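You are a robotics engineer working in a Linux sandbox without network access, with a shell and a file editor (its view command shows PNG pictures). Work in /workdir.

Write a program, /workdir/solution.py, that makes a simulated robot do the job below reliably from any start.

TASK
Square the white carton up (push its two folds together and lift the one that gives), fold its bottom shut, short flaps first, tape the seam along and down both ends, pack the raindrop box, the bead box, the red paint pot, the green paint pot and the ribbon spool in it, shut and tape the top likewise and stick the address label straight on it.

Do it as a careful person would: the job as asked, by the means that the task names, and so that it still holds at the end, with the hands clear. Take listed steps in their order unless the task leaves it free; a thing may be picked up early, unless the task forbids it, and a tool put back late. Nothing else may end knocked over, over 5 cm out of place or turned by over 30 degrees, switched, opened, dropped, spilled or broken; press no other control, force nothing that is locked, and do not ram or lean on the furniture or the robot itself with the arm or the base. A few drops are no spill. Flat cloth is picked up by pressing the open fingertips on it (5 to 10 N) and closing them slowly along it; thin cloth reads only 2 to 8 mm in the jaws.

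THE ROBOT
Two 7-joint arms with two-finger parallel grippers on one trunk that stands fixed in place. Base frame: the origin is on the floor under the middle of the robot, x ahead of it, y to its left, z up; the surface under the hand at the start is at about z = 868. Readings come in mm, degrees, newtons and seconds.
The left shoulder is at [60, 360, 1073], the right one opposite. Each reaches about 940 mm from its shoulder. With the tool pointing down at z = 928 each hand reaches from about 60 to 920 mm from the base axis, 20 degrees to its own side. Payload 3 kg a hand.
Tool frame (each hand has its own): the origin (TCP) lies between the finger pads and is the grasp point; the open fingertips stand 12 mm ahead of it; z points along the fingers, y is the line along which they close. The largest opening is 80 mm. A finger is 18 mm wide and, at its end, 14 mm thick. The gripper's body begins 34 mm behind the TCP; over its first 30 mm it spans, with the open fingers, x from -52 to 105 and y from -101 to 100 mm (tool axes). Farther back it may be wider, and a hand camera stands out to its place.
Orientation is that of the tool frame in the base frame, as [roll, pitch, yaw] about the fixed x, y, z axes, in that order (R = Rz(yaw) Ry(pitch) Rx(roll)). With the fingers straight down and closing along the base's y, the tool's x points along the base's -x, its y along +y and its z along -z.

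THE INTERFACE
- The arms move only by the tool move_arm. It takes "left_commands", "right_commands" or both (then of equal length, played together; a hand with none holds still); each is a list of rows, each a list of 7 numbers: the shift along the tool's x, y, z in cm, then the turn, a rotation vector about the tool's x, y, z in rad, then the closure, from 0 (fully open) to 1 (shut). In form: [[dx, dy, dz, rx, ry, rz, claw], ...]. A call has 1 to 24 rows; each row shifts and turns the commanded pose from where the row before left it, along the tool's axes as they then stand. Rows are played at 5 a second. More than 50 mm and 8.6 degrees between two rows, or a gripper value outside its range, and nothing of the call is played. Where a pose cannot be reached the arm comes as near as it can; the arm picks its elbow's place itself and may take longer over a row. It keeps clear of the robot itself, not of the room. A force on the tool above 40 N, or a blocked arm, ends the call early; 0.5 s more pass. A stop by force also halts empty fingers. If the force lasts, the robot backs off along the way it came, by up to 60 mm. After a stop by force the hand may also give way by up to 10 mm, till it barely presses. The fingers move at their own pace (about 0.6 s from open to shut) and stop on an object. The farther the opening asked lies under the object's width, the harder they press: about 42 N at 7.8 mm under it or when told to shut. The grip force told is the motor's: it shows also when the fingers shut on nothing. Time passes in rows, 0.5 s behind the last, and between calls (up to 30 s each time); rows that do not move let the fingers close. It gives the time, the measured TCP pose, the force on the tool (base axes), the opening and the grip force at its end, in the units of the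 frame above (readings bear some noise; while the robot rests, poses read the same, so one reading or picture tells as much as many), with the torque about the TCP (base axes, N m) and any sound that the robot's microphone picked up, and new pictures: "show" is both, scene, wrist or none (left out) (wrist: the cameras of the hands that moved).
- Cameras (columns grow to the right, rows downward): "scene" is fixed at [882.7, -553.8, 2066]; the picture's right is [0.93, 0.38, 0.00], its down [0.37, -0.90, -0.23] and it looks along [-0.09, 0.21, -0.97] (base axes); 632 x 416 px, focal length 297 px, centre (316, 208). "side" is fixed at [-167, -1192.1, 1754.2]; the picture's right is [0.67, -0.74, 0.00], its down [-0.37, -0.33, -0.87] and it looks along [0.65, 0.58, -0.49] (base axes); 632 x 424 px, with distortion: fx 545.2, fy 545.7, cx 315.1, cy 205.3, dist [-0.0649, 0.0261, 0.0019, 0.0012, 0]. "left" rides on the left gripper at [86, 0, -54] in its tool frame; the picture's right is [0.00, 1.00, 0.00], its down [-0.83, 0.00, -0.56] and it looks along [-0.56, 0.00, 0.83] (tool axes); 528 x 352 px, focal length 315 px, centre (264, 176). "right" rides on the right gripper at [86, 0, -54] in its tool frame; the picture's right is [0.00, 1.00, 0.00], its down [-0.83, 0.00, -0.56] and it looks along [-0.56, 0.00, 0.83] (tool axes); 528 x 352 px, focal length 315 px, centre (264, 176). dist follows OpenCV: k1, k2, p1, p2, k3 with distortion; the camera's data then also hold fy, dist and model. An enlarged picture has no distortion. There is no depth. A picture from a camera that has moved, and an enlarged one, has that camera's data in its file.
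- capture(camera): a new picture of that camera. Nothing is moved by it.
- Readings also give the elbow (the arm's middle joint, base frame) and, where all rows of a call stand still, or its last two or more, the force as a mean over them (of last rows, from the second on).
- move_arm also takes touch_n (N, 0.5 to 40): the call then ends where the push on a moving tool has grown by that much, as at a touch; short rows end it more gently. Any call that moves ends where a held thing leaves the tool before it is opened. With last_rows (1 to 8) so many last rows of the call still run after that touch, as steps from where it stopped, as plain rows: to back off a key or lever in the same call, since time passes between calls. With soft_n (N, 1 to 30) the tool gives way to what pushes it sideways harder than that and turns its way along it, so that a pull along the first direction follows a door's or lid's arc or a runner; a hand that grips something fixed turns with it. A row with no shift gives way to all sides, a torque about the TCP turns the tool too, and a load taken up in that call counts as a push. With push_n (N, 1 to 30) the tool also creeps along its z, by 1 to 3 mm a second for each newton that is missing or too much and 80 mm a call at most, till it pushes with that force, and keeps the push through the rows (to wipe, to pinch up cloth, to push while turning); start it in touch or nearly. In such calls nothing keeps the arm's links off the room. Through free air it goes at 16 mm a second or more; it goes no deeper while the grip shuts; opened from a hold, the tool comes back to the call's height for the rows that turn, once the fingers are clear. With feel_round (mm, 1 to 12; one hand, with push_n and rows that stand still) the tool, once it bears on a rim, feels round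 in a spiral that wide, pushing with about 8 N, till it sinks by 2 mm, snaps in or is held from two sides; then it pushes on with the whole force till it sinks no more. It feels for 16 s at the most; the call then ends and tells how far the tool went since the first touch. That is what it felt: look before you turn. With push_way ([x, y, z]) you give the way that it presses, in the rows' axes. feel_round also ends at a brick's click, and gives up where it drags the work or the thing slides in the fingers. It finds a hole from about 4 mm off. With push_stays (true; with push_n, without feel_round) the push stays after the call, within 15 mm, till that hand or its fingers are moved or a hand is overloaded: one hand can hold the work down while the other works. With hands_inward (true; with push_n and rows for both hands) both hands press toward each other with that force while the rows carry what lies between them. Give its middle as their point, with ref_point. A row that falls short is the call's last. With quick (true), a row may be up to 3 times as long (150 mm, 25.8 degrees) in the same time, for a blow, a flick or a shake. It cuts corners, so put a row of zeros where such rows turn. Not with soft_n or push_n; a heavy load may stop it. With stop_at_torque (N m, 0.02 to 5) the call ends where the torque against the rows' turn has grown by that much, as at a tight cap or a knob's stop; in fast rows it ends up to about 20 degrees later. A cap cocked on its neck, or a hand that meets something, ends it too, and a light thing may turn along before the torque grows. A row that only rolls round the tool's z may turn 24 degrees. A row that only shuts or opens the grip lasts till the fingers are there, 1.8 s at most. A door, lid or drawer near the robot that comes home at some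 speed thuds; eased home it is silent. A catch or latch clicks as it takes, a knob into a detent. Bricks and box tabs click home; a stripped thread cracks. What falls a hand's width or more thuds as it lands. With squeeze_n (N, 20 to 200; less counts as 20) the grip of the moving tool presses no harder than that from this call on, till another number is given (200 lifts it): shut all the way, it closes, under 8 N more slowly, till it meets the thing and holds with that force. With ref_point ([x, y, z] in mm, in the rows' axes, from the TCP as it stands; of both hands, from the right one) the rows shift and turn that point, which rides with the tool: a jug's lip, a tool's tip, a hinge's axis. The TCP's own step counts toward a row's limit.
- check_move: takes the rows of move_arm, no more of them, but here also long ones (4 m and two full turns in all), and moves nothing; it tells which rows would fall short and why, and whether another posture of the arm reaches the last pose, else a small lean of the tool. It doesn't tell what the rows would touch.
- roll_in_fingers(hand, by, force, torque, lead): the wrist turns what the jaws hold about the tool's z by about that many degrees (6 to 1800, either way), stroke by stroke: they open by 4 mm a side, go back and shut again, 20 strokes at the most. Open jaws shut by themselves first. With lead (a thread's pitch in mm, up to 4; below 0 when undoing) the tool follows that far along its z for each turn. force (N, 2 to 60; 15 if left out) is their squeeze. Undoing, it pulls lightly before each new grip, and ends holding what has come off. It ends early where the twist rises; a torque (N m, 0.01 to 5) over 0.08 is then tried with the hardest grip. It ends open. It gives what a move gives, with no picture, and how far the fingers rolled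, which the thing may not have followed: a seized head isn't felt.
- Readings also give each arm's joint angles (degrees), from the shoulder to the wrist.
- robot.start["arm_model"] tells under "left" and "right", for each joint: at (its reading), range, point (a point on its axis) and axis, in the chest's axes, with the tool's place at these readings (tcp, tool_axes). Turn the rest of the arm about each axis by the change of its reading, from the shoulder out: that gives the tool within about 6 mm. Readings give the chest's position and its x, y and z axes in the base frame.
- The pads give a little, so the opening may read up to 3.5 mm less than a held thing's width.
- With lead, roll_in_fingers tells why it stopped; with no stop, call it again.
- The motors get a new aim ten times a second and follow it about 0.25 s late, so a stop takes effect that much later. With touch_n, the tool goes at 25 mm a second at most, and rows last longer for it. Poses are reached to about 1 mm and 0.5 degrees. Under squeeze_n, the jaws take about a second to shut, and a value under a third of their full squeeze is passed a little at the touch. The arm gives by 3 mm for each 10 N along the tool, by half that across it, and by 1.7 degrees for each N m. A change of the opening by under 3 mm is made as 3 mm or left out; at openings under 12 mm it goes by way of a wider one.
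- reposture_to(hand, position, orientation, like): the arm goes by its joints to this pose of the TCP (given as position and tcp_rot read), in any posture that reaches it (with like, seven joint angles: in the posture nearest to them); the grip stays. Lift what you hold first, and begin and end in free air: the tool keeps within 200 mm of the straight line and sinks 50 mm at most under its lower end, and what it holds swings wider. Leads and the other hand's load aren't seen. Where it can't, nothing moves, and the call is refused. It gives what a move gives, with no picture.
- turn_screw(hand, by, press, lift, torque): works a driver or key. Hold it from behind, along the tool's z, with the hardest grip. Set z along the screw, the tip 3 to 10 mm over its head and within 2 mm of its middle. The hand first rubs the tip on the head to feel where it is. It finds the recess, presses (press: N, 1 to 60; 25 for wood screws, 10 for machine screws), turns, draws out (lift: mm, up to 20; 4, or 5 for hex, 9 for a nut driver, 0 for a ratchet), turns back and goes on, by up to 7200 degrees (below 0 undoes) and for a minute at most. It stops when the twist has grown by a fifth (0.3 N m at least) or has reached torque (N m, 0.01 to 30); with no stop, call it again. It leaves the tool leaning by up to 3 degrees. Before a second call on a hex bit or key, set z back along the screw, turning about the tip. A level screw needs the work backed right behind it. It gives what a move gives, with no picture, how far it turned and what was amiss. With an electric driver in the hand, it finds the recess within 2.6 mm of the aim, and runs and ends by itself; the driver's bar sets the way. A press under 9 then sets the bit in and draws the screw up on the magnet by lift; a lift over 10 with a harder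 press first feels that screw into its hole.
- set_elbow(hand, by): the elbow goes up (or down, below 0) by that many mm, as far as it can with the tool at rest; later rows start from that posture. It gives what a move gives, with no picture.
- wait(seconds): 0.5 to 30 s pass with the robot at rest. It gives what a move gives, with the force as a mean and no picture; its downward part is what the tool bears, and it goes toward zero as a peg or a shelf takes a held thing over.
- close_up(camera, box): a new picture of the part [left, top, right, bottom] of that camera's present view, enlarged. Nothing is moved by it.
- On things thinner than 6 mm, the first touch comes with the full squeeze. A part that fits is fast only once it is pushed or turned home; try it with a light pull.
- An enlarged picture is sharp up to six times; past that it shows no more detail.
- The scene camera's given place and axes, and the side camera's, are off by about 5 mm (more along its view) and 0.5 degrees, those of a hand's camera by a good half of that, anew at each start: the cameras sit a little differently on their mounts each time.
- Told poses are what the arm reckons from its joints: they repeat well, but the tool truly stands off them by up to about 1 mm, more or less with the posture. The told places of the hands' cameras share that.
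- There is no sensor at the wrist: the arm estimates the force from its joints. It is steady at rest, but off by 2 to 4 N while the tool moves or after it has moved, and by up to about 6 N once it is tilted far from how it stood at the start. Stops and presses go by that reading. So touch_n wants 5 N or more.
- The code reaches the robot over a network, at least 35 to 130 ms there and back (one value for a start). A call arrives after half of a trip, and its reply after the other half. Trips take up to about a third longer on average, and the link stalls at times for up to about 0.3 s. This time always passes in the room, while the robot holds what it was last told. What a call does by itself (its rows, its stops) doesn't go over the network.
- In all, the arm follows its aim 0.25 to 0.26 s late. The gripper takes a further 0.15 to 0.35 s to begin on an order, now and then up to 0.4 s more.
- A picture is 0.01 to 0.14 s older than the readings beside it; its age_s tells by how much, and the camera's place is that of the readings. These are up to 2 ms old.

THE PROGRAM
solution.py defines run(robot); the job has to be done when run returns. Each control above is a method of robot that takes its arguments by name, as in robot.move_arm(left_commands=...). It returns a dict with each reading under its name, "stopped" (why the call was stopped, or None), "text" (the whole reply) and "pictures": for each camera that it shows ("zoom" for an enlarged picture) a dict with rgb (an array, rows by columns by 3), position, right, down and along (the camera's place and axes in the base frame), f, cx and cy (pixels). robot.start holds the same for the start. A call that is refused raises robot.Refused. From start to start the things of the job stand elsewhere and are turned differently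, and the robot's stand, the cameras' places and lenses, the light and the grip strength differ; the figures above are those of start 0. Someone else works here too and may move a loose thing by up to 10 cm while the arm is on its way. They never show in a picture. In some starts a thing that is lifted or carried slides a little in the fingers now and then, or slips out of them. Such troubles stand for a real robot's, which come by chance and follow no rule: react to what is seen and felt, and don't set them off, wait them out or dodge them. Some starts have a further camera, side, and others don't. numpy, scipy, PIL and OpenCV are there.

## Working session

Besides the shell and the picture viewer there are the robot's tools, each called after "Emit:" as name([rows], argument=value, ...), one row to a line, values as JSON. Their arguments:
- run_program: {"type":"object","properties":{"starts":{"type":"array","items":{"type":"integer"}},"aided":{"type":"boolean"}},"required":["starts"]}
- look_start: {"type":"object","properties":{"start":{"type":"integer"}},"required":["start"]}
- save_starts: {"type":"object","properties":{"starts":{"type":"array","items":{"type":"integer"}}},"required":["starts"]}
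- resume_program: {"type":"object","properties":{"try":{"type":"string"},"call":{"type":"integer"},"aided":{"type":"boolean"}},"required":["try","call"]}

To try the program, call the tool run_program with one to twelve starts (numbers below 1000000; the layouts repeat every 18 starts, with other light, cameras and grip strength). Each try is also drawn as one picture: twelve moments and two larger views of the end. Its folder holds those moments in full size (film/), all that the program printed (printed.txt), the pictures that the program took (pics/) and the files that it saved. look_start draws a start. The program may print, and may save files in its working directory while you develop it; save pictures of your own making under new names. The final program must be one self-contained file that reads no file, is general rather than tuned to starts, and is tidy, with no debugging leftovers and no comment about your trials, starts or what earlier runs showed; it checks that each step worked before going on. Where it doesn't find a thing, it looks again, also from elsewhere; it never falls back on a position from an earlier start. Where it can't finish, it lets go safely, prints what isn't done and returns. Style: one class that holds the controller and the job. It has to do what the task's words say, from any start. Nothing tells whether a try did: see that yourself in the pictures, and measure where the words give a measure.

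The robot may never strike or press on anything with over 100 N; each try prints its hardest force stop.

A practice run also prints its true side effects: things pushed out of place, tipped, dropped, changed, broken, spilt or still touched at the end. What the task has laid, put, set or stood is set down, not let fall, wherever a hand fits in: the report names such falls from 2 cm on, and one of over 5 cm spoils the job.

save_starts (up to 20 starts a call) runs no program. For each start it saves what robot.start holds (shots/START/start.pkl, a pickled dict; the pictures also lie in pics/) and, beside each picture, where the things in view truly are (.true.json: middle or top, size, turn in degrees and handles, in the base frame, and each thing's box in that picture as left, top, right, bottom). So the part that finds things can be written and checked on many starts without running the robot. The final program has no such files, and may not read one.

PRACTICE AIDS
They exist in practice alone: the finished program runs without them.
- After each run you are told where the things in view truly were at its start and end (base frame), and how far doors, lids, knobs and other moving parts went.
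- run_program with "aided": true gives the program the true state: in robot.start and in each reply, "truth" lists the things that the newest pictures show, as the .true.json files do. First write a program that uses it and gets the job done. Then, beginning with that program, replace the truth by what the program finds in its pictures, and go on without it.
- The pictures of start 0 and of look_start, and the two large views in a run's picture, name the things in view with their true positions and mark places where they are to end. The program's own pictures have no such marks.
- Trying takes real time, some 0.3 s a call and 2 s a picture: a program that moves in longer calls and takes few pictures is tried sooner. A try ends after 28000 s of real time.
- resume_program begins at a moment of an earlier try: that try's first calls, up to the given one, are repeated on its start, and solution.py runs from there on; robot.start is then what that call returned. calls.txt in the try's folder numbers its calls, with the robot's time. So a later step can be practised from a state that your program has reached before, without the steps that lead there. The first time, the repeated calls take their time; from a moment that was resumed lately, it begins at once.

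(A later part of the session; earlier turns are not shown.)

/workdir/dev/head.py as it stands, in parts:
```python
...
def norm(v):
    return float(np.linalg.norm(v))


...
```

```bash
cd /workdir/dev; cat job2.py; cat final.py; cat b.py; cat stages.py; cat aid.py
```

```text
    # ------------------------------------------------------ turning and packing

    def turn_over(self):
        """Pinches the carton by its long walls and rolls it onto its taped bottom."""
        middle, yaw = self.carton
        across = turn(Z, yaw) @ Y
        high = vec(min(middle[0], 560), middle[1], BENCH + 265)
        self.pinch_half = HALF_WIDE + 70
        for roll, tilt in ((-90, 0), (-180, -35)):
            self.carry(high, yaw, roll, tilt, mm=40)
        self.pinch_half = HALF_WIDE + 25
        held = middle + (TOP_UPTURNED + 2 - TURN_PINCH) * Z
        self.carry(held + 60 * Z, yaw, -180, -35)
        self.pinch_half = HALF_WIDE + 4
        self.carry(held, yaw, -180, -35)
        if not self.squeeze(across, 10, 16):
            raise Stuck("the carton was not felt between the hands")
        self.pinch_half = self.pinch_middle()[1] - 9 * sincos(35)[0]
        self.carry(held + 40 * Z, yaw, -180, -35, mm=12)
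        for roll, tilt in ((-180, -35), (-180, 0), (-90, 0), (0, 0), (0, 40)):
            self.carry(high, yaw, roll, tilt)
        self.carry(middle + (TURN_PINCH + 60) * Z, yaw, 0, 40)
        self.carry(middle + (TURN_PINCH + 8) * Z, yaw, 0, 40, mm=12)
        self.lower_pinched(across)
        self.top, self.flaps = TOP_UPRIGHT, OPEN
        self.shift(left=40 * across + 140 * Z, right=-40 * across + 140 * Z)

    def put_in(self, name):
        """Takes a thing to its spot in the carton, or to another if that is taken; else back to where it lay."""
        own, under = PACKED[name][:2]
        _, lay, lay_yaw, _ = self.take(name, ("left",), packing=True)
        height = max(lay[2] - BENCH, LOWEST)
        above = lay[2] - BENCH + under - height + 14

        def lowered(spot):
            """Tells how far over the floor the thing stays."""
            p = self.at(*spot[:2], FLOOR + height - self.top)
            if self.travel("left", p, self.carton[1] + spot[2]) and self.carries("left"):
                self.move(options={"touch_n": 12}, left=[(p + above * Z,)])
            if not self.carries("left"):
                self.fallen.add(name)
                self.things[name] = vec(*self.aim["left"][0][:2], BENCH), 0
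                raise Stuck(f"the {name} slipped out")
            return self.aim["left"][0][2] - p[2]

        over = {}
        for spot in (own, (1.1 * own[0], own[1] + 3, own[2]), *(other for other in SPOTS if other != own)):
            over[spot] = lowered(spot)
            if over[spot] < above + 1:
                self.set_down("left", self.aim["left"][0] - above * Z, above)
                if spot == own and name == "bead box" and self.size[name] == THINGS[name]:
                    self.push_back(height)
                return
        if lowered(min(over, key=over.get)) + FLOOR + self.size[name][2] < self.top - 6:
            self.jaws("left", min(self.width("left") + 12, 80))
        else:
            self.travel("left", lay, lay_yaw)
            self.set_down("left", lay)

    def push_back(self, height):
        """Pushes the bead box to the long wall, which makes room for the pots."""
        opening, z = self.opening["left"], FLOOR + height + 2 - self.top
        self.must(mm=8, left=[(self.at(0, 18, z),)] + [(None, None, 0)] * 4
                  + [(self.at(0, 42, z),), (self.at(0, 38, z),)] + [(None, None, opening)] * 4)

    def pack(self, name):
        for _ in range(4):
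            self.attempt(lambda: self.put_in(name))
            self.rise("left", OVER_FLAPS)
            if self.lies_inside(name):
                del self.things[name]
                return
            self.place_carton(self.packing, OPEN)
        raise Stuck(f"could not get the {name} into the carton")

    # --------------------------------------------------------------- labelling

    def clear_feeder(self):
        """Slides the shut carton out of the low way that the hand takes to the label."""
        lane = outline(*self.label, -245, 0, -30, 30), outline(*self.label, -165, 0, -60, 115)
        others = self.feeder_outline(), outline(*self.gun, -155, 160, -65, 65)

        def body(p):
            return outline(p, self.carton[1], *BODY)

        def worth(step):
            start, goal = self.carton[0], self.carton[0] + step
            return min(min(gap(body(goal), part) for part in lane) - 12,
                       min(gap(body(start + k * step), other) for k in (0.3, 0.6, 1) for other in others) - 12,
                       goal[0] - self.edge - 100, self.left_end - goal[1] - 230,
                       spare("left", goal + vec(48, LABEL_PLACE, 160)) - 8, 0) - norm(step) / 50

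        for _ in range(3):
            middle, yaw = self.carton
            if min(gap(body(middle), part) for part in lane) > 0:
                return
            step = max((vec(x, y, 0) for x in range(-100, 61, 10) for y in range(-150, 401, 10)), key=worth)
            top = middle + (self.top + 2) * Z
            self.drag("left", top, yaw, top + step, yaw, 80)
            self.carton = middle + step, yaw
            self.find_carton()

    def peel_label(self):
        """Pinches the label's overhanging end and draws it off the feeder."""
        for _ in range(3):
            self.find_label()
            middle, yaw = self.label
            M = turn(Z, yaw)

            def at(x, z, opening=None, slope=38):
                return middle + M @ vec(x - 60, 0, z), M @ frame(turn(Y, slope) @ X, Y), opening

            self.travel("left", at(-90, 170)[0], yaw - 90, 40)
            self.must(left=[at(-80, 120, slope=60), at(-50, 40), (None,)])
            self.true_up("left")
            self.must(mm=6, left=[at(-20, 2), at(4, 4), at(8, 19, 30), at(11, 24, 14)] + [(None, None, 0)] * 5)
            self.must(mm=8, left=[at(16, 42), at(26, 70), at(30, 100), at(10, 140)])
            self.must(left=[at(-70, 170)] * 3)
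            if share([self.view("left")], "paper", self.label_shape((middle[0], middle[1], yaw))) < 0.3:
                return
            self.must(left=[at(-90, 170, 40, slope=60)])
        raise Stuck("could not peel the label off")

    def stick_label(self):
        """Lays the label lengthwise on the left flap, far end first, and presses it down all over."""
        s, c = sincos(45)

        def crease_at(x, z):
            """The stiff piece in the jaws ends there."""
            return self.at(x - 41 * c, LABEL_PLACE, z + 2 + 41 * s, frame(turn(Y, 45) @ X, Y))

        self.must(left=[crease_at(20, 110)])
        self.must(mm=6, left=[crease_at(20, 76)] + [crease_at(58 - 80 * sincos(a)[1], 80 * sincos(a)[0])
                                                   for a in (55, 40, 30, 20, 10, 4)])
        if self.feel("left", -Z, 5, 24) is None:
            raise Stuck("the label did not meet the carton")
        self.jaws("left", 12)
        self.shift(mm=5, left=turn(Z, self.carton[1]) @ vec(-40, 0, 14))
        self.must(left=[self.at(-50, LABEL_PLACE, 70, down(-90)), self.at(48, LABEL_PLACE, 50, down(), 54)])
        for opening in (54, 0):
            self.must(left=[self.at(48, LABEL_PLACE, 12, down(), opening, back=TIP)] * 4)
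            self.must(mm=5, left=[self.at(48, LABEL_PLACE, 5, down(), back=TIP)])
            gone = self.feel("left", -Z, 12, 18)
            if gone is None:
                raise Stuck("the label was not felt")
            for x in (48, 24, 0, -24, -48):
                self.move(mm=10, left=[self.at(x, LABEL_PLACE, 5 - gone + z, down(), back=TIP)
                                       for z in (14, 8, 6, 4, 2, 0, 0, 0, 14)])
        self.rise("left", self.at(0, 0, 120)[2])

    def put_label_on(self):
        self.clear_feeder()
        self.peel_label()
        self.stick_label()
        self.find_carton()
        if not self.label_shows():
            raise Stuck("the label is not seen on the carton")

    # ----------------------------------------------------------------- the job

    def work(self):
        steps = [("square the carton up", self.survey, self.choose_places, self.erect),
                 ("fold its bottom shut", self.fold_shut),
                 ("tape its bottom", self.tape),
                 ("turn it over", self.turn_over, self.clear_bench, lambda: self.place_carton(self.packing, OPEN)),
                 *((f"pack the {name}", lambda name=name: self.pack(name)) for name in THINGS),
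                 ("fold its top shut", self.fold_shut),
                 ("tape its top", self.tape),
                 ("stick the label on", self.put_label_on)]
        while steps and self.attempt(*steps[0][1:]):
            del steps[0]
        if steps:
            self.attempt(self.withdraw)
            print("Not done:", "; ".join(step[0] for step in steps))
        else:
            print("The carton is packed, taped and labelled.")
# builds the final single file
import py_compile, ast, re
src=''.join(open(f).read() for f in ('head.py','job.py','job2.py','see.py'))
src+='\n\ndef run(robot):\n    Packer(robot).work()\n'
open('../solution.py','w').write(src); py_compile.compile('../solution.py',doraise=True)
for i,l in enumerate(src.splitlines(),1):
    if len(l)>120: print('long',i,len(l))
tree=ast.parse(src)
names=[n.name for n in ast.walk(tree) if isinstance(n,ast.FunctionDef)]
names+=[t.id for n in tree.body if isinstance(n,ast.Assign) for tt in n.targets for t in ast.walk(tt) if isinstance(t,ast.Name)]
for n in names:
    if len(re.findall(r'\b'+n+r'\b',src))<2 and n not in('run','__init__'): print('unused',n)
for f in ast.walk(tree):
    if isinstance(f,ast.FunctionDef):
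        st={n.id for n in ast.walk(f) if isinstance(n,ast.Name) and isinstance(n.ctx,ast.Store)}|{a.arg for a in f.args.args}
        ld={n.id for n in ast.walk(f) if isinstance(n,ast.Name) and isinstance(n.ctx,ast.Load)}
        if st-ld-{'_','self'}: print('unused in',f.name,st-ld-{'_','self'})
print(len(src.splitlines()),'lines')
# usage: b.py KIND UNTIL [run FROM]
import sys,glob,base64,pickle,os,py_compile
kind,until=sys.argv[1:3]; state=None; frm=None
if len(sys.argv)>3:
    run=sorted(glob.glob('/workdir/runs/*'))[-1] if sys.argv[3]=='-' else glob.glob(f'/workdir/runs/{sys.argv[3]}'+('' if '_' in sys.argv[3] else '*'))[0]; frm=sys.argv[4]
    raw=open(f'{run}/state_{frm}.pkl','rb').read(); state=base64.b64encode(raw).decode(); t=pickle.loads(raw)['time']
    n=[int(l.split()[0]) for l in open(run+'/calls.txt') if float(l.split()[1])<=t+.01][-1]; print('resume',os.path.basename(run),n)
src=''.join(open(f).read() for f in ('head.py','job.py','job2.py','see.py','aid.py','stages.py') if os.path.exists(f))
open('../solution.py','w').write(src+f'KIND={kind}\nUNTIL={until!r}\nFROM={frm!r}\nSTATE={state!r}\n'); py_compile.compile('../solution.py',doraise=True)
def _plan(s): s.survey(); s.choose_places(); log('edge',s.edge,s.left_end,'station',s.station,'square',s.squaring[0],'pack',s.packing[0],'mount',s.mount)
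def _pack(s):
    for n in THINGS: s.pack(n)
def _label(s):
    s.put_label_on(); s.dump('labelled',s.views,()); s.snap('label',None,450)
    t=s.truth.get('address label')
    if t: log('label',round(t['yaw']-s.carton[1]+90,1),t['tilt'],t['foot_top_z'],turn(Z,-s.carton[1])@(vec(*t['centre'])-s.at(0,0,0)))
STAGES=[('plan',_plan),('erect',lambda s:s.erect()),('shut',lambda s:s.fold_shut()),('tape',lambda s:s.tape()),('flip',lambda s:s.turn_over()),('aside',lambda s:(s.clear_bench(),s.place_carton(s.packing,OPEN))),('pack',_pack),
 ('shut2',lambda s:s.fold_shut()),('tape2',lambda s:s.tape()),('label',_label)]

import pickle, base64, os, traceback
from PIL import Image
np.set_printoptions(precision=1,suppress=True,linewidth=170)
_log=open('log.txt','w')
def log(*a): print(*a,file=_log,flush=True)
EDGES=[510,425,432,435,385,372,375,488,385,470,437,452,520,490,385,485,430,430]
LABELS=[(858,50),(765,21),(763,29),(816,-88),(754,-50),(730,12),(749,120),(808,100),(708,-50),(871,-29),(753,78),(808,100),(870,48),(808,150),(786,-31),(772,88),(805,-76),(758,150)]
class Tap:
    def __init__(s,robot,owner): s.r=robot; s.o=owner; s.start=robot.start; s.Refused=robot.Refused
    def __getattr__(s,name):
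        f=getattr(s.r,name)
        def g(**k):
            r=f(**k); s.o.note(name,r,k); return r
        return g
class Dev(Packer):
    def __init__(s,robot):
        s.truth={}; s.time=robot.start.get('time_s',0); s.n=0
        for t in robot.start.get('truth') or []: s.truth[t['name']]=t
        super().__init__(Tap(robot,s))
    def note(s,name,r,k):
        for t in r.get('truth') or []:
            n=t['name']; o=s.truth.get(n); s.truth[n]=t
            if o and 'centre' in t and ('white carton' not in n or n=='white carton'):
                c=vec(*t['centre']); d=c-o['centre']; near={h:norm(vec(*r.get(h+'_position',s.reply[h+'_position']))-c) for h in HANDS}
                if norm(d)>7 and (n!='white carton' and min(near.values())>90 or min(near.values())>260 and abs(d[2])<50) and (n not in THINGS or n in s.things) and n!='address label' and 'cardboard' not in n: log('NOTE moved',n,d,'to',c,'tilt',t.get('tilt'),'hands',np.array(list(near.values())).astype(int))
        s.time=r.get('time_s',s.time); s.last=r
        if name not in('move_arm','reposture_to','set_elbow'): return
        who=[f.name for f in traceback.extract_stack() if f.name not in('g','note','move','must','shift','run','work','<module>','_run_code','_run_module_code','run_path','_run_module_as_main','<lambda>')][-2:]
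        o=f"{r['time_s']:.0f} {'.'.join(who)}"
        for h in HANDS:
            if h+'_commands' in k or k.get('hand')==h:
                q=vec(*r[h+'_joint angles']); m=np.minimum(q-vec(-164,-99,-164,6,-164,-33,-209),vec(164,99,164,174,164,179,119)-q)
                o+=f" {h[0].upper()}{np.round(r[h+'_position']).astype(int)} F{np.round(r[h+'_ft_force']).astype(int)} w{r[h+'_gripper_width']:.0f}"+(f' q{m.argmin()+1}!{m.min():.0f}' if m.min()<8 else '')
                if name=='reposture_to' or who[-1] in('roll_tape','hold_flaps','grip_flaps','carry_by_flaps') or 'elbow' in name or getattr(s,'verbose',0): o+=f" q{q.astype(int)} e{np.round(r[h+'_elbow']).astype(int)}"
        if r.get('heard'): o+=' heard='+r['heard']
        if r.get('stopped'): o+=' STOP '+str(r['stopped'])[:80]
        for l in r['text'].split('\n'):
            if 'short by' in l: o+=' SHORT '+l[l.find('(row'):][:90]
        log(o+' |'+s.ptxt())
    def move(s,*a,**k):
        r=super().move(*a,**k)
        for h in HANDS:
            d=s.pose(h)[0]-s.aim[h][0]
            if h in k and norm(d)>2.5 and norm(s.force(h))<5: log('OFF',[f.name for f in traceback.extract_stack() if f.name not in('move','must','shift','feel','<lambda>')][-1],h,d,round(math.degrees(Rotation.from_matrix(s.aim[h][1].T@s.pose(h)[1]).magnitude()),1))
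        return r
    def ptxt(s):
        o=''
        for n,t in s.truth.items():
            if n=='white carton': o=f" C{np.array(t['centre']).astype(int)} y{t['yaw']:.0f} t{t['tilt']}"+o
            elif 'now' in t and abs(t['now'])>2.5 and n.split()[2:] not in(['back','wall'],['right','wall']): o+=' '+''.join(w[0] for w in n.split()[2:4])+f"{t['now']:.0f}"
        return o
    def snap(s,name,p=None,mm=600,cam='side'):
        if cam not in s.cams: return
        c=s.cams[cam]; H,W=c['shape']
        p=s.at(0,0,0) if p is None else p; d=p-c['position']; z=d@c['along']
        u=c['cx']+c['f']*(d@c['right'])/z; v=c['cy']+c['f']*(d@c['down'])/z; w=min(mm/2*c['f']/z,H*.74)
        u=np.clip(u,w,W-w); v=np.clip(v,w/1.5,H-w/1.5)
        r=s.robot.close_up(camera=cam,box=[int(u-w),int(v-w/1.5),int(u+w),int(v+w/1.5)])
        Image.fromarray(r['pictures']['zoom']['rgb']).save(f'a{s.time:04.0f}_{name}.png')
    def refresh(s):
        for c in s.cams: s.robot.capture(camera=c)
    def checkpoint(s,name):
        st={k:v for k,v in s.__dict__.items() if k not in('robot','reply','last','fresh','views','lastview')}
        pickle.dump(st,open(f'state_{name}.pkl','wb')); log(f'== {name} t={s.time}')
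    def tr(s,kind):
        T=s.truth; M=lambda y:turn(Z,y)
        if kind in THINGS: t=T[kind]; return vec(*t['centre']),t['yaw']+90,(.01 if THINGS[kind][3] else 180)
        if kind=='gun': t=T['red tape gun']; return vec(*t['centre']),t['yaw'],360
        if kind=='label': t=T['address label']; return vec(*t['centre']),t['yaw']+90,360
        if kind=='flat': t=T['white carton left wall']; yaw=T['white carton inside']['yaw']+90; return vec(*T['white carton inside']['top'])+M(yaw)@X*40,yaw,360
        if kind=='carton':
            W={n:s.fresh.get('white carton'+n) for n in('',' back wall',' left wall',' right wall')}; c=s.carton[0]; o=[]
            for n,t in W.items():
                if t and 'yaw' in t:
                    long=n in('',' back wall'); yaw=t['yaw']+(0 if long else 90); yaw=s.carton[1]+wrap(yaw-s.carton[1],180); q=vec(*t['centre']); d=M(yaw)@(Y if long else X)
                    o.append([*(q-d*np.sign(d@(q-c))*(101.7 if long else 116.7)),yaw])
            o=np.mean(o,0); return o[:3],o[3],180
    def view(s,hand):
        v=super().view(hand); v.rgb=s.last['pictures'][hand]['rgb']; v.shot={k:x for k,x in s.last['pictures'][hand].items()}; v.truth=s.last.get('truth'); v.wood=s.wood[hand]; s.lastview=v; return v
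    def rec(s,kind,views,found,args=()):
        try:
            s.fresh={t['name']:t for v in views for t in v.truth}; c,yaw,per=s.tr(kind)
            e=None if found is None else (*(found[0]-c)[:2],wrap(found[1]-yaw,per))
        except Exception as x: c=yaw=None; e=None if found is None else 'no truth '+repr(x)[:40]+str([n[13:] for n in s.fresh if 'carton' in n] if kind=='carton' else '')[:80]
        log('SEE',kind,len(views),np.array(e) if isinstance(e,tuple) else e,None if found is None else (found[0][:2],round(float(found[1]),1)))
        s.dump(kind,views,args,(c,yaw)); return found
    def see_flat(s,v): return s.rec('flat',v,super().see_flat(v))
    def see_gun(s,v): return s.rec('gun',v,super().see_gun(v))
    def see_label(s,v): return s.rec('label',v,super().see_label(v))
    def see_carton(s,v):
        r=super().see_carton(v); s.rec('carton',v,r and r[0],(s.flaps,))
        if r: log('SKEW',round(r[1],1),r[2],s.ptxt())
        return r
    def see_thing(s,n,v,*a):
        r=s.rec(n,v,super().see_thing(n,v,*a),a)
        if n in s.fallen: log('NOTE fallen',n,s.size[n],'tilt',s.truth.get(n,{}).get('tilt'))
        return r
    def stayed(s,place,shape,colour,*hands):
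        V=[s.view(h) for h in hands]; b=vec(*place[0][:2],place[1]); q=fit(V,{colour:2},shape,[b],(8,8,3)); s.dump('stayed',V,(place,colour)); sh=share(V,colour,shape(q))
        r=sh>.6 and (abs(q-b)<(16,12,5)).all(); log('STAYED' if r else 'NOTE not stayed',colour,q-b,round(sh,2)); return r
    def tape_shows(s):
        r=super().tape_shows(); s.dump('tape',s.views,()); s.snap('tapedfar',s.at(130,0,-30),300,'scene'); Image.fromarray(s.views[1].rgb).save(f'a{s.time:04.0f}_tapednear.png')
        if not r: log('NOTE tape does not show')
        return r
    def lies_inside(s,n):
        r=super().lies_inside(n); v=s.lastview; s.dump('packed',[v],(n,)); t=s.truth.get(n)
        if t: log('PACKED' if r else 'NOTE not inside',n,turn(Z,-s.carton[1])@(vec(*t['centre'])-s.carton[0]),t['yaw'],t.get('tilt'))
        return r
    def attempt(s,*steps):
        try:
            for f in steps: f()
        except (Stuck,s.robot.Refused) as e:
            log('NOTE setback',e); s.snap('setback',s.aim['right'][0]*.5+s.aim['left'][0]*.5-100*Z,800); return False
        return True
    def dump(s,kind,views,args,true=(None,None)):
        s.nv=getattr(s,'nv',0)+1
        pickle.dump(dict(kind=kind,views=[dict(hand=v.hand,shot=v.shot,tool=v.tool,wood=v.wood) for v in views],args=args,true=true,state={k:s.__dict__[k] for k in('edge','top','carton','mount','things','gun','label')}),open(f'v{s.nv:03d}_{kind.replace(" ","")}.pkl','wb'))
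def run(robot):
    s=KIND(robot); names=[n for n,_ in STAGES]; first=0
    s.cams={k:{**{a:(np.array(b) if isinstance(b,list) else b) for a,b in p.items() if a!='rgb'},'shape':p['rgb'].shape[:2]} for k,p in robot.start.get('pictures',{}).items() if k in('scene','side')}
    if STATE:
        s.__dict__.update(pickle.loads(base64.b64decode(STATE))); first=names.index(FROM if FROM!="end" else s.next); s.reply=robot.wait(seconds=.5); s.refresh()
    for name,f in STAGES[first:]:
        s.checkpoint(name)
        try: f(s)
        except (Stuck,robot.Refused) as e:
            log('STUCK',name,e); print('STUCK',name,e); s.snap('stuck',s.aim['right'][0],800); return
        s.next=(names+[None])[names.index(name)+1]
        if name==UNTIL: break
    s.checkpoint('end')
```

```bash
cd /workdir/dev; cat see.py; cat x.py; cat T G R
```

```text
    # ------------------------------------------------------------------ seeing

    def view(self, hand):
        """A picture from that hand's camera; its colours are logarithms, balanced on the bench's wood."""
        shot = self.robot.capture(camera=hand)["pictures"][hand]
        rgb = cv2.GaussianBlur(shot["rgb"].astype(np.float32), (0, 0), 0.8) + 4
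        hsv = cv2.cvtColor(rgb / 255, cv2.COLOR_RGB2HSV)
        wood = (abs(hsv[..., 0] - 37) < 12) & (abs(hsv[..., 1] - 0.48) < 0.17)
        if wood.mean() > 0.12:
            self.wood[hand] = np.median(rgb[wood & (hsv[..., 2] >= np.median(hsv[wood, 2]))], axis=0)
        logs = np.log(rgb / self.wood[hand] * vec(1.26, 1, 0.66)).astype(np.float32)
        tool, free = self.pose(hand)[1], np.ones(wood.shape, np.float32)
        free[FINGER_ROW:] = 0
        return SimpleNamespace(
            hand=hand, tool=tool, eye=vec(*shot["position"]) + tool @ self.mount[hand],
            axes=np.array([shot["right"], shot["down"], shot["along"]]), focus=shot["f"],
            centre=vec(shot["cx"], shot["cy"]) - 0.5, free=free,
            red=logs[..., 0] - logs[..., 1], blue=logs[..., 2] - logs[..., 1],
            light=np.log(rgb.max(axis=2) / self.wood[hand][0]).astype(np.float32))

    def mount_offset(self, hand, views):
        """How far the camera sits from where it is taken to be, by the open fingers' black pads."""
        view = views[-1]
        dark = np.max([each.light for each in views], axis=0) < -1
        dark[:FINGER_ROW - 10] = False
        labels, count = ndimage.label(ndimage.binary_opening(dark, np.ones((5, 5))))
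        pads = sorted((np.argwhere(labels == k + 1) for k in range(count)), key=len)[-2:]
        if len(pads) < 2:
            return np.zeros(3)
        first, second = sorted(pads, key=lambda pad: pad[0, 1])
        a, b = first[:, 1].max() + 0.5, second[:, 1].min() - 0.5
        pixel = vec((a + b) / 2, (first[0, 0] + second[0, 0]) / 2 - 0.5)
        seen = vec(*(pixel - view.centre), view.focus) * 2 * PAD_CORNER[1] / max(b - a, 1)
        offset = PAD_CORNER * vec(1, 0, 1) - view.tool.T @ view.axes.T @ seen - CAMERA
        return offset - self.mount[hand] if norm(offset) < 25 else np.zeros(3)

    def peak(self, views, colours, height, size, region):
        """The place in the region (x0, x1, y0, y1) where a patch of that size has most of the colours."""
        xs, ys = np.arange(region[0], region[1], 3.0), np.arange(region[2], region[3], 3.0)
        grid = np.stack(np.meshgrid(xs, ys, [BENCH + height], indexing="ij"), axis=-1)[:, :, 0]
        seen = sum(sample(view, view.free, grid) for view in views)
        plan = 1
        for rank, colour in enumerate(colours):
            amount = sum(sample(view, shade(view, colour), grid) for view in views) / np.maximum(seen, 1)
            amount = cv2.GaussianBlur(amount, (0, 0), size / 9, borderType=cv2.BORDER_CONSTANT)
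            plan = plan * (np.minimum(amount, 0.25) + 0.05 if rank else amount)
        return grid[np.unravel_index(plan.argmax(), plan.shape)][:2]

    def see_edge(self, views):
        """x of the bench's front edge; its face reaches 30 mm down."""
        xs = np.arange(300.0, 700, 2)
        grid = np.stack(np.meshgrid(xs, np.arange(-600.0, 300, 6), [BENCH - 30], indexing="ij"), axis=-1)[:, :, 0]
        seen = sum(sample(view, view.free, grid) for view in views).sum(axis=1)
        top = sum(sample(view, np.maximum(shade(view, "wood"), shade(view, "paper")), grid) for view in views)
        return float(xs[np.cumsum((top.sum(axis=1) - 0.6 * seen)[::-1])[::-1].argmax()])

    def see_left_end(self, views):
        ys = np.arange(0.0, 560, 3)
        grid = np.stack(np.meshgrid(np.arange(180.0, 430, 6) + self.edge, ys, [BENCH]), axis=-1)[:, :, 0]
        brown = sum(sample(view, shade(view, "brown") - 0.45 * view.free, grid) for view in views)
        return float(ys[np.cumsum(brown.sum(axis=1)[::-1])[::-1].argmax()])

    def flat_shape(self, p):
        return [block(p, p[2], FLAT, BENCH + 3, BENCH + 10)]

    def gun_shape(self, p):
        """Its red hub and handle."""
        return [drum(p[:2] + (turn(Z, p[2]) @ GUN_ROLL)[:2], 36, BENCH + 53, BENCH + 54),
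                block(p, p[2], (-152, -23, -25, -5), BENCH + 16, BENCH + 43)]

    def label_shape(self, p):
        return [block(p, p[2], LABEL, BENCH + LABEL_HEIGHT, BENCH + LABEL_HEIGHT)]

    def carton_shape(self, p):
        """After x, y, yaw and skew come the angles of the flaps that stand up: long ones first."""
        M = turn(Z, p[2]) @ np.column_stack([X, turn(Z, p[3]) @ Y, Z])
        solids = [block(0 * Z, 0, BODY, -self.top, 0)]
        for out, angle in zip((Y, -Y, X, -X), p[4:]):
            s, c = sincos(angle)
            reach, half = (LONG_HINGE, 114) if out[1] else (SHORT_HINGE, 98)
            solids.append(np.array([out * (reach - s * up + c * thick) + Z * (c * up + s * thick - 4 * abs(out[0]))
                                    + vec(-out[1], out[0], 0) * along
                                    for up in (0, FLAP) for thick in (-1.8, 1.8) for along in (-half, half)]))
        return [solid @ M.T + (p[0], p[1], BENCH + self.top) for solid in solids]

    def see_flat(self, views):
        x, y = self.peak(views, ["white"], 10, 300, (self.edge, self.edge + 340, -800, 200))
        p = fit(views, {"white": 2}, self.flat_shape,
                [(x, y + dy, yaw) for dy in (40, 100, 160) for yaw in (-15, 0, 15)], (25, 25, 6))
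        return (vec(p[0], p[1], BENCH), p[2]) if share(views, "white", self.flat_shape(p)) > 0.85 else None

    def see_gun(self, views):
        def by_hub(p):
            return vec(*(p[:2] - (turn(Z, p[2]) @ GUN_ROLL)[:2]), p[2])

        x, y = self.peak(views, ["red"], 53, 70, (self.edge, self.edge + 400, -950, -300))
        p = by_hub(fit(views, {"red": 2}, lambda p: self.gun_shape(by_hub(p)),
                       [(x, y, yaw) for yaw in range(-90, 91, 4)], (8, 8, 3)))
        return (vec(p[0], p[1], BENCH + 29), p[2]) if share(views, "red", self.gun_shape(p)) > 0.7 else None

    def see_label(self, views):
        """The white sheet on the dark feeder."""
        x, y = self.peak(views, ["dark"], 45, 150, (self.edge + 150, self.edge + 500, -300, 350))
        z = BENCH + LABEL_HEIGHT
        rough = fit(views, {"dark": 2, "white": 1}, lambda p: [block(p, p[2], FEEDER, BENCH, z)],
                    [(x + dx, y + dy, yaw) for dx in range(-60, 61, 20) for dy in (-30, 0, 30) for yaw in (-30, 0, 30)],
                    (15, 15, 10))
        p = fit(views, {"paper": 2}, self.label_shape,
                [(rough[0], rough[1], wrap(rough[2] + by, 90)) for by in range(-30, 31, 10)], (10, 10, 6))
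        found = share(views, "paper", self.label_shape(p)) > 0.65 and norm(rough[:2] - p[:2]) < 45
        return (vec(p[0], p[1], z), p[2]) if found else None

    def thing_shape(self, name, size, p):
        """An upright pot shows its colour on the lid alone."""
        width, length, height, is_round = size
        if is_round:
            lid = "pot" in name and name not in self.fallen
            return [drum(p, width / 2, BENCH + (height - 10 if lid else 0), BENCH + height)]
        if THINGS[name][3]:
            lying = drum(0 * Z, width / 2, -length / 2, length / 2) @ (turn(Z, p[2]) @ turn(Y, 90)).T
            return [lying + (p[0], p[1], BENCH + height / 2)]
        return [block(p, p[2], (-length / 2, length / 2, -width / 2, width / 2), BENCH, BENCH + height)]

    def see_thing(self, name, views, region):
        """By its colour, with little weight on its white parts; notes on which side a fallen one lies."""
        width, length, height, is_round = THINGS[name]
        sizes, colours = [THINGS[name]], {COLOURS[name]: 2, "white": 1.1}
        if name in self.fallen:
            colours["white"] = 1.6
            sizes += [(width, height, width, False)] if is_round else [
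                (height, length, width, False), (height, width, length, False)]
        x, y = self.peak(views, [COLOURS[name], "white"], height - 8, length, region)
        fits = []
        for size in sizes:
            shape, count = functools.partial(self.thing_shape, name, size), 2 if size[3] else 3
            guesses = [(x + dx, y + dy, yaw)[:count] for dx in (-10, 0, 10) for dy in (-10, 0, 10)
                       for yaw in ([0] if size[3] else range(-90, 90, 20))]
            p = fit(views, colours, shape, guesses, (5, 5, 10)[:count])
            if not size[3]:
                corners = outline(p, p[2], *around((0, 0), (size[1] - size[0]) / 2))
                p = fit(views, colours, shape, [p, *((*corner, p[2] + 90) for corner in corners)], (5, 5, 10))
            likely = 1.15 if size == self.size[name] else 1
            fits.append((likely * cover(views, scores(views, colours), shape(p))[0], size, (*p, 0)))
        _, size, p = max(fits)
        if share(views, COLOURS[name], self.thing_shape(name, size, p)) < (0.15 if name in self.fallen else 0.25):
            return None
        self.size[name] = size
        return vec(p[0], p[1], BENCH), p[2]

    def see_carton(self, views):
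        """Near where it was: its place, its skew and the angles of its flaps."""
        (x, y, _), yaw = self.carton
        guesses = [(x + dx, y + dy, yaw + by, 0) for dx in (-80, -40, 0, 40, 80) for dy in (-80, -40, 0, 40, 80)
                   for by in (-15, 0, 15)]
        p = fit(views, {"white": 2}, lambda p: self.carton_shape([*p, *self.flaps]), guesses, (15, 15, 6, 6))
        p = vec(*p, *self.flaps)
        if self.flaps == AJAR:
            guesses = [(*p[:4], *pair) for pair in itertools.product((-15, 47, 88), repeat=2)]
            p = fit(views, {"white": 2}, self.carton_shape, guesses, (4, 4, 2, 2, 6, 6))
        self.views = views
        found = share(views, "white", self.carton_shape(p)) > 0.7
        return ((vec(p[0], p[1], BENCH), p[2]), p[3], p[4:]) if found else None

    def stayed(self, place, shape, colour, *hands):
        """Whether a thing still lies under the hands that are about to take it."""
        views, before = [self.view(hand) for hand in hands], vec(*place[0][:2], place[1])
        p = fit(views, {colour: 2}, shape, [before], (8, 8, 3))
        return share(views, colour, shape(p)) > 0.6 and (abs(p - before) < (16, 12, 5)).all()

    def patch(self, xs, ys, zs):
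        """A block in the carton's frame."""
        return [np.array([self.at(*corner) for corner in itertools.product(xs, ys, zs)])]

    def tape_shows(self):
        """All along the seam, and on the near end, which the right hand's camera faces."""
        pieces = [self.patch((x, x + 50), (-10, 10), (2,)) for x in (-100, -50, 0, 50)]
        return (all(share(self.views, "tape", piece) > 0.7 for piece in pieces)
                and share(self.views[1:], "tape", self.patch((-HALF_LONG,), (-10, 10), (-40, -20))) > 0.5)

    def label_shows(self):
        """Its print makes the flap's light uneven."""
        grid = np.array([[self.at(x, LABEL_PLACE + y, 2) for x in range(-50, 51, 2)] for y in range(-20, 40, 2)])
        return all(sample(view, view.light, grid).std() > 0.04 for view in self.views)

    def lies_inside(self, name):
        """Looks down into the open carton for a thing's colour, from where the hand is and then from all sides."""
        inside = self.patch((-110, 110), (-95, 95), (-self.top, -40))
        for yaw in (None, 90, -90):
            if yaw:
                self.travel("left", self.carton[0], self.carton[1] + yaw, 80)
            self.move(left=[(None,)] * 2)
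            view = self.view("left")
            if cover([view], [shade(view, COLOURS[name])], inside)[0] > 150:
                return True
        return False

    # ----------------------------------------------------------------- looking

    def look(self, target, pitch, distance, **azimuths):
        """Views of a point by the named hands, looking along their azimuths, `pitch` off the vertical."""
        ways = {}
        for hand, way in azimuths.items():
            M, (s, c) = turn(Z, way), sincos(pitch)
            R = M @ turn(Y, CAMERA_PITCH - pitch - 8) @ down()
            p = (target[hand] if isinstance(target, dict) else target) - distance * M @ vec(s, 0, -c) - R @ CAMERA
            ways[hand] = self.swing(hand, p, way, 80)[:-1] + [(p, R, 80)] * 3
        self.move(**ways)
        return [self.view(hand) for hand in azimuths]

    def search(self, what, see, target, pitch, distance, **azimuths):
        """Looks at where a thing was, then from farther off and from other sides."""
        both = HANDS if len(azimuths) > 1 else ()
        for farther, aside in ((0, 0), (120, 0), (120, 20), (120, -20)):
            self.park(*both)
            views = self.look(target, pitch, distance + farther,
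                              **{hand: way + aside for hand, way in azimuths.items()})
            self.park(*both)
            found = see(views)
            if found:
                return found
        raise Stuck(f"could not find the {what}")

    def survey(self):
        """Finds the bench's edge and everything on it, and where the cameras sit on the hands."""
        self.park(*HANDS)
        views = []
        for aside in (0, 170, -170):
            for x, y, pitch, distance, way in ((500, 0, 24, 480, 0), (700, 0, 44, 590, 0), (560, 130, 24, 500, 20)):
                targets = {"left": vec(x, 60 + y + aside, BENCH), "right": vec(x, -480 + y + aside, BENCH)}
                views += self.look(targets, pitch, distance, left=way, right=way)
            for hand in HANDS:
                own = [view for view in views if view.hand == hand]
                offset = self.mount_offset(hand, own)
                self.mount[hand] = self.mount[hand] + offset
                for view in own:
                    view.eye += view.tool @ offset
            self.edge = self.see_edge(views)
            self.left_end = self.see_left_end(views)
            self.flat, self.gun, self.label = self.see_flat(views), self.see_gun(views), self.see_label(views)
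            region = (self.edge, self.edge + 450, -330, self.left_end)
            self.things = {name: self.see_thing(name, views, region) for name in THINGS}
            places = {"carton": self.flat, "tape gun": self.gun, "label": self.label, **self.things}
            missing = [name for name, place in places.items() if place is None]
            if not missing:
                return
        raise Stuck("could not find the " + ", the ".join(missing))

    def find_flat(self):
        middle = self.flat[0] + turn(Z, self.flat[1]) @ vec(0, -100, 0)
        self.flat = self.search("flat carton", self.see_flat, middle, 34, 480, left=-50, right=45)

    def find_carton(self):
        """Tells the angles of its flaps."""
        for _ in range(3):
            before = self.carton[0]
            self.carton, self.skew, angles = self.search(
                "carton", self.see_carton, before + 60 * Z, 42, 500, left=-50, right=50)
            if norm(self.carton[0] - before) < 40:
                break
        return angles

    def find_gun(self):
        for _ in range(3):
            before, yaw = self.gun
            self.gun = self.search("tape gun", self.see_gun, before - turn(Z, yaw) @ X * 30, 22, 310, right=yaw)
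            if norm(self.gun[0] - before) < 25:
                return

    def find_label(self):
        self.label = self.search("label", self.see_label, self.label[0], 42, 340, left=azimuth("left", self.label[0]))

    def find_thing(self, name, hand):
        """Looks where it was, then along the bench."""
        self.park(*(other for other in HANDS if other != hand))
        self.rise(hand, BENCH + 125 if self.carton is None else OVER_FLAPS)
        for middle in [self.things[name][0]] + [vec(self.edge + 180, y, BENCH) for y in (200, -100)]:
            with contextlib.suppress(Stuck):
                self.things[name] = self.search(name, lambda views: self.see_thing(name, views, around(middle, 220)),
                                                middle, 30, 420, **{hand: azimuth(hand, middle)})
                return
        raise Stuck(f"could not find the {name}")
# x.py RUN STAGE BODYFILE : experiment build; the state of STAGE is loaded, then exp(s) runs (for resume_program at any later call)
import sys,glob,base64,py_compile
run=glob.glob(f'/workdir/runs/{sys.argv[1]}'+('' if '_' in sys.argv[1] else '*'))[0]
state=base64.b64encode(open(f'{run}/state_{sys.argv[2]}.pkl','rb').read()).decode()
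src=''.join(open(f).read() for f in ('head.py','job.py','job2.py','see.py','aid.py'))+open(sys.argv[3]).read()
src+=f'''
def run(robot):
    s=Dev(robot); s.__dict__.update(pickle.loads(base64.b64decode({state!r}))); s.reply=robot.wait(seconds=.5); s.settle(*HANDS)
    s.opening={{h:(0 if s.reply[h+"_grip_force"]>5 else s.width(h)) for h in HANDS}}
    try: exp(s)
    except Stuck as e: log('STUCK',e)
'''
open('../solution.py','w').write(src); py_compile.compile('../solution.py',doraise=True)
#!/usr/bin/env python3
# brief of the last N runs (or of named ones): only large SEE errors, stops, results
import sys,glob,re,os
runs=sorted(glob.glob('/workdir/runs/*')); a=sys.argv[1:]
runs=runs[-int(a[0]):] if len(a[0])<3 else [r for r in runs if os.path.basename(r)[:3] in a]
for r in runs:
    print('##',os.path.basename(r)); stage=''; seen=set()
    for l in open(r+'/log.txt'):
        l=re.sub(r' +',' ',l.rstrip().replace('np.float64','').replace('array','')).replace('[ ','[').split('|')[0]
        if l.startswith('=='): stage=l.split()[1]; continue
        if l.startswith('SEE'):
            m=re.search(r'\d \[([-\d. ]+)\]',l)
            if m:
                e=[abs(float(x)) for x in m.group(1).split()]
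                if max(e[:2])<(12 if stage=='plan' else 6) and e[2]<(8 if stage=='plan' else 2.5): continue
            elif 'no truth' in l and 'gun' in l: continue
        elif not re.search('STOP|SHORT|STUCK|^whole False|^label|^NOTE',l) or 'search.look' in l and 'stretched' in l: continue
        key=re.sub(r'[-\d. ]+','',l)[:45]
        if key in seen and not l.startswith('SEE carton'): continue
        seen.add(key); print(stage,l[:150])
#!/usr/bin/env python3
# condensed log of a run: G [run] [from-stage] [to-stage]; repeated callers are folded to their last line
import sys,glob,re
a=sys.argv[1:]+[None]*3
run=sorted(glob.glob('/workdir/runs/*'))[-1] if a[0] in(None,'-') else glob.glob(f'/workdir/runs/{a[0]}'+('' if '_' in a[0] else '*'))[0]
on=a[1] is None; L=[]
for l in open(run+'/log.txt'):
    l=re.sub(r' +',' ',l.rstrip()).replace('[ ','[')
    if l.startswith('== '):
        if l.split()[1]==a[1]: on=True
        if l.split()[1]==a[2]: on=False
    if on and not l.startswith('OFF'): L.append(l)
prev=None
for i,l in enumerate(L):
    w=l.split(); nxt=L[i+1].split() if i+1<len(L) else []
    if len(w)>1 and len(nxt)>1 and w[1]==nxt[1] and re.search('feel|squeeze|lower_pinched|park',w[1]) and not re.search('STOP|SHORT|heard',l): continue
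    if '|' in l:
        h,t=l.split('|',1); l=h+('|'+t if t!=prev else ''); prev=t
    print(l[:200])
#!/bin/bash
cd /workdir/runs; d=$(ls -d * | tail -1); echo $d; grep '##\|STUCK' $d/log.txt | cut -c1-300; cd ../dev; python3 sheet.py - 2 'a*'
```

```bash
cd /workdir/runs; cat 100_*/log.txt | grep '^OFF' | awk '{print $2,$3}' | sort | uniq -c | sort -rn | head -50; echo; grep -h '^OFF' 100_*/log.txt | python3 -c "
import sys,re,collections
import numpy as np
d=collections.defaultdict(list)
for l in sys.stdin:
    m=re.match(r'OFF (\S+) (\S+) \[(.*)\] (\S+)',l); v=np.array(m.group(3).split(),float); d[m.group(1),m.group(2)].append((np.linalg.norm(v),float(m.group(4))))
for k,v in sorted(d.items()): v=np.array(v); print(k,len(v),v.max(0).round(1))
"
```

```text
     68 fold_short_flaps right
     61 <genexpr> left
     49 park left
     38 press left
     37 look left
     36 grip_flaps left
     32 place_carton left
     31 travel left
     30 put_gun_back right
     24 roll_tape right
     23 place_carton right
     23 carry_by_flaps left
     20 squeeze left
     19 take left
     19 press right
     18 meet_end right
     18 hold_flaps left
     17 roll_on_top right
     16 squeeze right
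     15 rise left
     15 jaws left
     11 stick_label left
     11 grip_flaps right
     11 fold_long_flaps left
     11 <genexpr> right
     10 lowered left
      9 carry left
      8 rise right
      8 peel_label left
      8 park right
      8 carry_by_flaps right
      7 roll_tape left
      7 lower_pinched left
      7 drag left
      6 set_down left
      5 square_up left
      4 train_creases left
      4 lower_pinched right
      4 fold_long_flaps right
      3 turn_over left
      3 carry right
      2 travel right
      2 square_up right
      2 look right
      1 tape left
      1 take right
      1 stand_up left
      1 lift right
      1 lift left
      1 lies_inside left

('<genexpr>', 'left') 61 [7.  0.7]
('<genexpr>', 'right') 11 [5.3 0.9]
('carry', 'left') 9 [3.5 0.5]
('carry', 'right') 3 [5.  1.3]
('carry_by_flaps', 'left') 23 [4.3 0.8]
('carry_by_flaps', 'right') 8 [4.6 1.2]
('descend', 'right') 1 [2.6 0.4]
('drag', 'left') 7 [4.1 0.6]
('fold_long_flaps', 'left') 11 [5.  0.7]
('fold_long_flaps', 'right') 4 [2.8 0.6]
('fold_short_flaps', 'right') 68 [6.6 1. ]
('grip_flaps', 'left') 36 [5.1 0.7]
('grip_flaps', 'right') 11 [5.2 0.9]
('hold_flaps', 'left') 18 [4.5 0.6]
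('jaws', 'left') 15 [4.8 0.9]
('jaws', 'right') 1 [3.2 0.3]
('lies_inside', 'left') 1 [2.5 0.6]
('lift', 'left') 1 [2.7 0.8]
('lift', 'right') 1 [2.5 0.4]
('look', 'left') 37 [4.4 0.8]
('look', 'right') 2 [2.6 0.3]
('lower_pinched', 'left') 7 [6.2 0.3]
('lower_pinched', 'right') 4 [3.2 0.7]
('lowered', 'left') 10 [4.1 0.8]
('meet_end', 'right') 18 [3.5 1. ]
('park', 'left') 49 [8.2 0.8]
('park', 'right') 8 [5.2 1.2]
('peel_label', 'left') 8 [5.  0.9]
('place_carton', 'left') 32 [7.2 1.4]
('place_carton', 'right') 23 [7.3 1.6]
('press', 'left') 38 [6.5 0.8]
('press', 'right') 19 [7.7 1. ]
('put_gun_back', 'right') 30 [5.2 1.8]
('rise', 'left') 15 [4.4 0.8]
('rise', 'right') 8 [3.9 1. ]
('roll_on_top', 'right') 17 [4.6 0.6]
('roll_tape', 'left') 7 [4.6 0.9]
('roll_tape', 'right') 24 [4.3 0.6]
('set_down', 'left') 6 [4.5 0.4]
('square_up', 'left') 5 [4.5 0.7]
('square_up', 'right') 2 [2.7 0.3]
('squeeze', 'left') 20 [4.3 0.6]
('squeeze', 'right') 16 [4.6 0.6]
('stand_up', 'left') 1 [5.9 0.1]
('stick_label', 'left') 11 [2.9 0.9]
('take', 'left') 19 [3.8 0.9]
('take', 'right') 1 [3.1 0.2]
('tape', 'left') 1 [2.5 0.3]
('train_creases', 'left') 4 [3.3 0.6]
('travel', 'left') 31 [5.2 0.9]
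('travel', 'right') 2 [4.2 0.5]
('turn_over', 'left') 3 [3.2 0.4]
```

```bash
cd /workdir/runs; awk '/^== shut2/,/^== tape2/' 100_start2003/log.txt | cut -d'|' -f1 | sed 's/  */ /g' | cut -c1-150 | grep -v 'feel\.' | head -80
```

```text
== shut2 t=976.7
978 park.rise L[ 530 -192 1159] F[-1 0 -1] w58 
982 search.park L[ 377 481 1226] F[-2 -1 -2] w58 
OFF park left [-2.8 1.1 -4.4] 0.5
983 park.reposture L[ 380 480 1230] F[-1 1 0] w58 q[-13 -38 -5 131 -2 87 -17] e[ -72 336 1371] 
987 search.look L[ 350 -19 1269] F[ 0 -1 -2] w80 R[ 351 -381 1274] F[ 0 0 -1] w80 
990 search.park L[ 380 480 1230] F[ 1 -1 -1] w80 R[ 380 -480 1231] F[0 0 0] w80 
SEE carton 2 [-0.4 5. -0.3] (array([ 503.3, -199.6]), 75.7)
SKEW 1.7 [0. 0. 0. 0.] C[ 405 -180 915] y76 t90 lb90 fb90 lw88 bb90 rb90
994 attempt.grip_flaps L[ 417 -124 1091] F[1 0 1] w44 q[ 26 9 29 104 -5 67 -47] e[ 154 268 1372] 
OFF grip_flaps left [-0.9 -0.4 -3.4] 0.4
996 attempt.grip_flaps L[ 417 -124 1028] F[1 2 0] w44 q[ 26 13 28 109 -7 59 -45] e[ 169 261 1364] 
OFF grip_flaps left [-0.4 0.1 -3. ] 0.3
999 attempt.grip_flaps R[ 590 -275 1097] F[ 0 -2 1] w44 q[ 16 -2 -7 117 0 65 -66] e[ 126 -351 1393] 
OFF grip_flaps right [0.6 0.2 2.5] 0.9
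1000 attempt.grip_flaps R[ 589 -274 1034] F[ 2 -2 -1] w44 q[ 15 0 -6 123 1 56 -66] e[ 144 -346 1388] 
OFF grip_flaps right [-0.3 1.1 2.7] 0.9
1001 <genexpr>.feel L[ 417 -124 1027] F[ 0 -1 2] w44 
1002 <genexpr>.feel L[ 417 -124 1027] F[ 0 -1 4] w44 
1003 <genexpr>.feel R[ 589 -274 1032] F[ 1 -2 -2] w44 
OFF <genexpr> right [0. 1.1 3.1] 0.9
1004 <genexpr>.feel R[ 589 -274 1031] F[ 1 -2 0] w44 
OFF <genexpr> right [0. 1. 3.2] 0.9
1004 <genexpr>.feel R[ 589 -274 1029] F[ 0 -2 -1] w44 
OFF <genexpr> right [-0.1 1. 2.9] 0.9
1005 <genexpr>.feel R[ 589 -274 1029] F[ 0 -2 2] w44 
OFF <genexpr> right [0. 1. 3.9] 0.9
1006 <genexpr>.feel R[ 589 -274 1028] F[ 0 -2 4] w44 
OFF <genexpr> right [0. 1.1 5.2] 0.8
1008 attempt.grip_flaps L[ 417 -124 1027] F[ 3 -1 5] w3 q[ 26 12 28 110 -7 58 -45] e[ 168 261 1365] R[ 590 -274 1028] F[ 2 -1 4] w3 q[ 15 0 -6 124 0 5
OFF grip_flaps right [1. 0.6 5.1] 0.5
1013 attempt.carry_by_flaps L[ 575 -89 1035] F[-6 -2 -3] w3 q[ 17 28 29 87 -14 67 -117] e[ 253 258 1316] R[ 516 -310 1042] F[ 4 1 -2] w3 q[ 10 -13 -4 
OFF carry_by_flaps right [0.3 1.5 2.8] 1.0
1014 attempt.carry_by_flaps L[ 576 -90 1027] F[-3 -2 5] w3 q[ 17 29 29 88 -15 66 -117] e[ 254 257 1314] R[ 516 -311 1030] F[ 3 -5 1] w3 q[ 10 -12 -4 1
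1017 attempt.carry_by_flaps L[ 572 -71 1024] F[-3 0 4] w3 q[ 5 20 36 107 -2 42 -127] e[ 228 296 1345] R[ 520 -329 1026] F[ 1 -2 0] w3 q[ 10 -9 -11 136
OFF carry_by_flaps right [0. 0.6 2.9] 1.0
1020 fold_shut.place_carton L[ 572 -70 1025] F[-1 -1 -1] w44 R[ 519 -329 1026] F[-1 0 1] w44 
OFF place_carton right [-0.5 1.4 2.7] 0.6
1020 fold_shut.place_carton R[ 523 -351 1097] F[ 1 -3 0] w44 
1022 park.rise R[ 524 -352 1162] F[-1 -1 -2] w44 
1023 place_carton.park R[ 379 -479 1231] F[ 0 -1 -2] w44 
1024 fold_shut.place_carton L[ 567 -49 1091] F[ 0 -2 -2] w44 
OFF place_carton left [-0.5 -0.3 -3.6] 0.4
1026 park.rise L[ 567 -49 1158] F[ 1 0 -1] w44 
OFF rise left [-0.8 -0.2 -2.5] 0.4
1030 place_carton.park L[ 380 480 1229] F[-2 -2 -1] w44 
1032 park.reposture L[ 380 480 1230] F[-1 -1 0] w44 q[-13 -38 -4 131 -3 87 -17] e[ -72 336 1371] 
1036 search.look L[ 395 -19 1272] F[-2 -1 -2] w80 R[ 394 -382 1274] F[-2 -2 -1] w80 
1039 search.park L[ 379 480 1230] F[0 0 0] w80 R[ 379 -480 1232] F[ 0 -2 1] w80 
SEE carton 2 [ 3.1 0.3 -0.2] (array([ 544.2, -199.2]), 11.8)
SKEW 1.8 [-17. -17. 0. 0.] C[ 520 -100 915] y12 t90 lb90 fb90 lw88 bb90 ft-15 rb90 bt-15
1042 attempt.fold_short_flaps R[ 475 -305 1110] F[ 2 -1 0] w0 
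OFF fold_short_flaps right [0.6 0.9 3.2] 1.0
1043 attempt.fold_short_flaps R[ 428 -226 1082] F[-1 -1 1] w0 
OFF fold_short_flaps right [0.7 1.9 4.1] 0.9
1044 fold_short_flaps.feel R[ 428 -226 1082] F[-1 1 0] w0 
OFF fold_short_flaps right [0.8 2.3 4.5] 0.9
1045 fold_short_flaps.feel R[ 428 -226 1080] F[-1 2 2] w0 
OFF fold_short_flaps right [0.9 2.1 4.4] 0.9
1046 fold_short_flaps.feel R[ 428 -226 1079] F[-1 1 3] w0 
OFF fold_short_flaps right [0.9 2.1 4.2] 0.9
1046 fold_short_flaps.feel R[ 428 -226 1078] F[-1 1 2] w0 
OFF fold_short_flaps right [0.8 2.2 4.1] 0.9
1047 fold_short_flaps.feel R[ 428 -226 1077] F[0 1 0] w0 
OFF fold_short_flaps right [0.8 2.5 4.2] 0.9
1048 fold_short_flaps.feel R[ 428 -226 1076] F[ 0 -1 0] w0 
OFF fold_short_flaps right [0.8 2.2 4.2] 0.9
1049 fold_short_flaps.feel R[ 428 -226 1076] F[ 0 -1 0] w0 
OFF fold_short_flaps right [0.8 2.2 5.3] 0.9
1050 fold_short_flaps.feel R[ 428 -226 1075] F[0 0 1] w0 
OFF fold_short_flaps right [1. 2.3 5.1] 0.9
1051 fold_short_flaps.feel R[ 428 -226 1074] F[ 0 -1 -1] w0 
OFF fold_short_flaps right [0.9 2.4 5.2] 0.9
1051 fold_short_flaps.feel R[ 428 -226 1073] F[ 0 -1 0] w0 
OFF fold_short_flaps right [0.8 2.5 5.1] 0.9
1052 fold_short_flaps.feel R[ 428 -226 1073] F[ 0 -1 2] w0 
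OFF fold_short_flaps right [0.9 2.4 6. ] 0.8
1053 attempt.fold_short_flaps R[ 452 -221 1080] F[-1 0 1] w0 
OFF fold_short_flaps right [1. 2.1 4.9] 0.9
1054 fold_short_flaps.feel R[ 452 -221 1079] F[1 0 1] w0 
```

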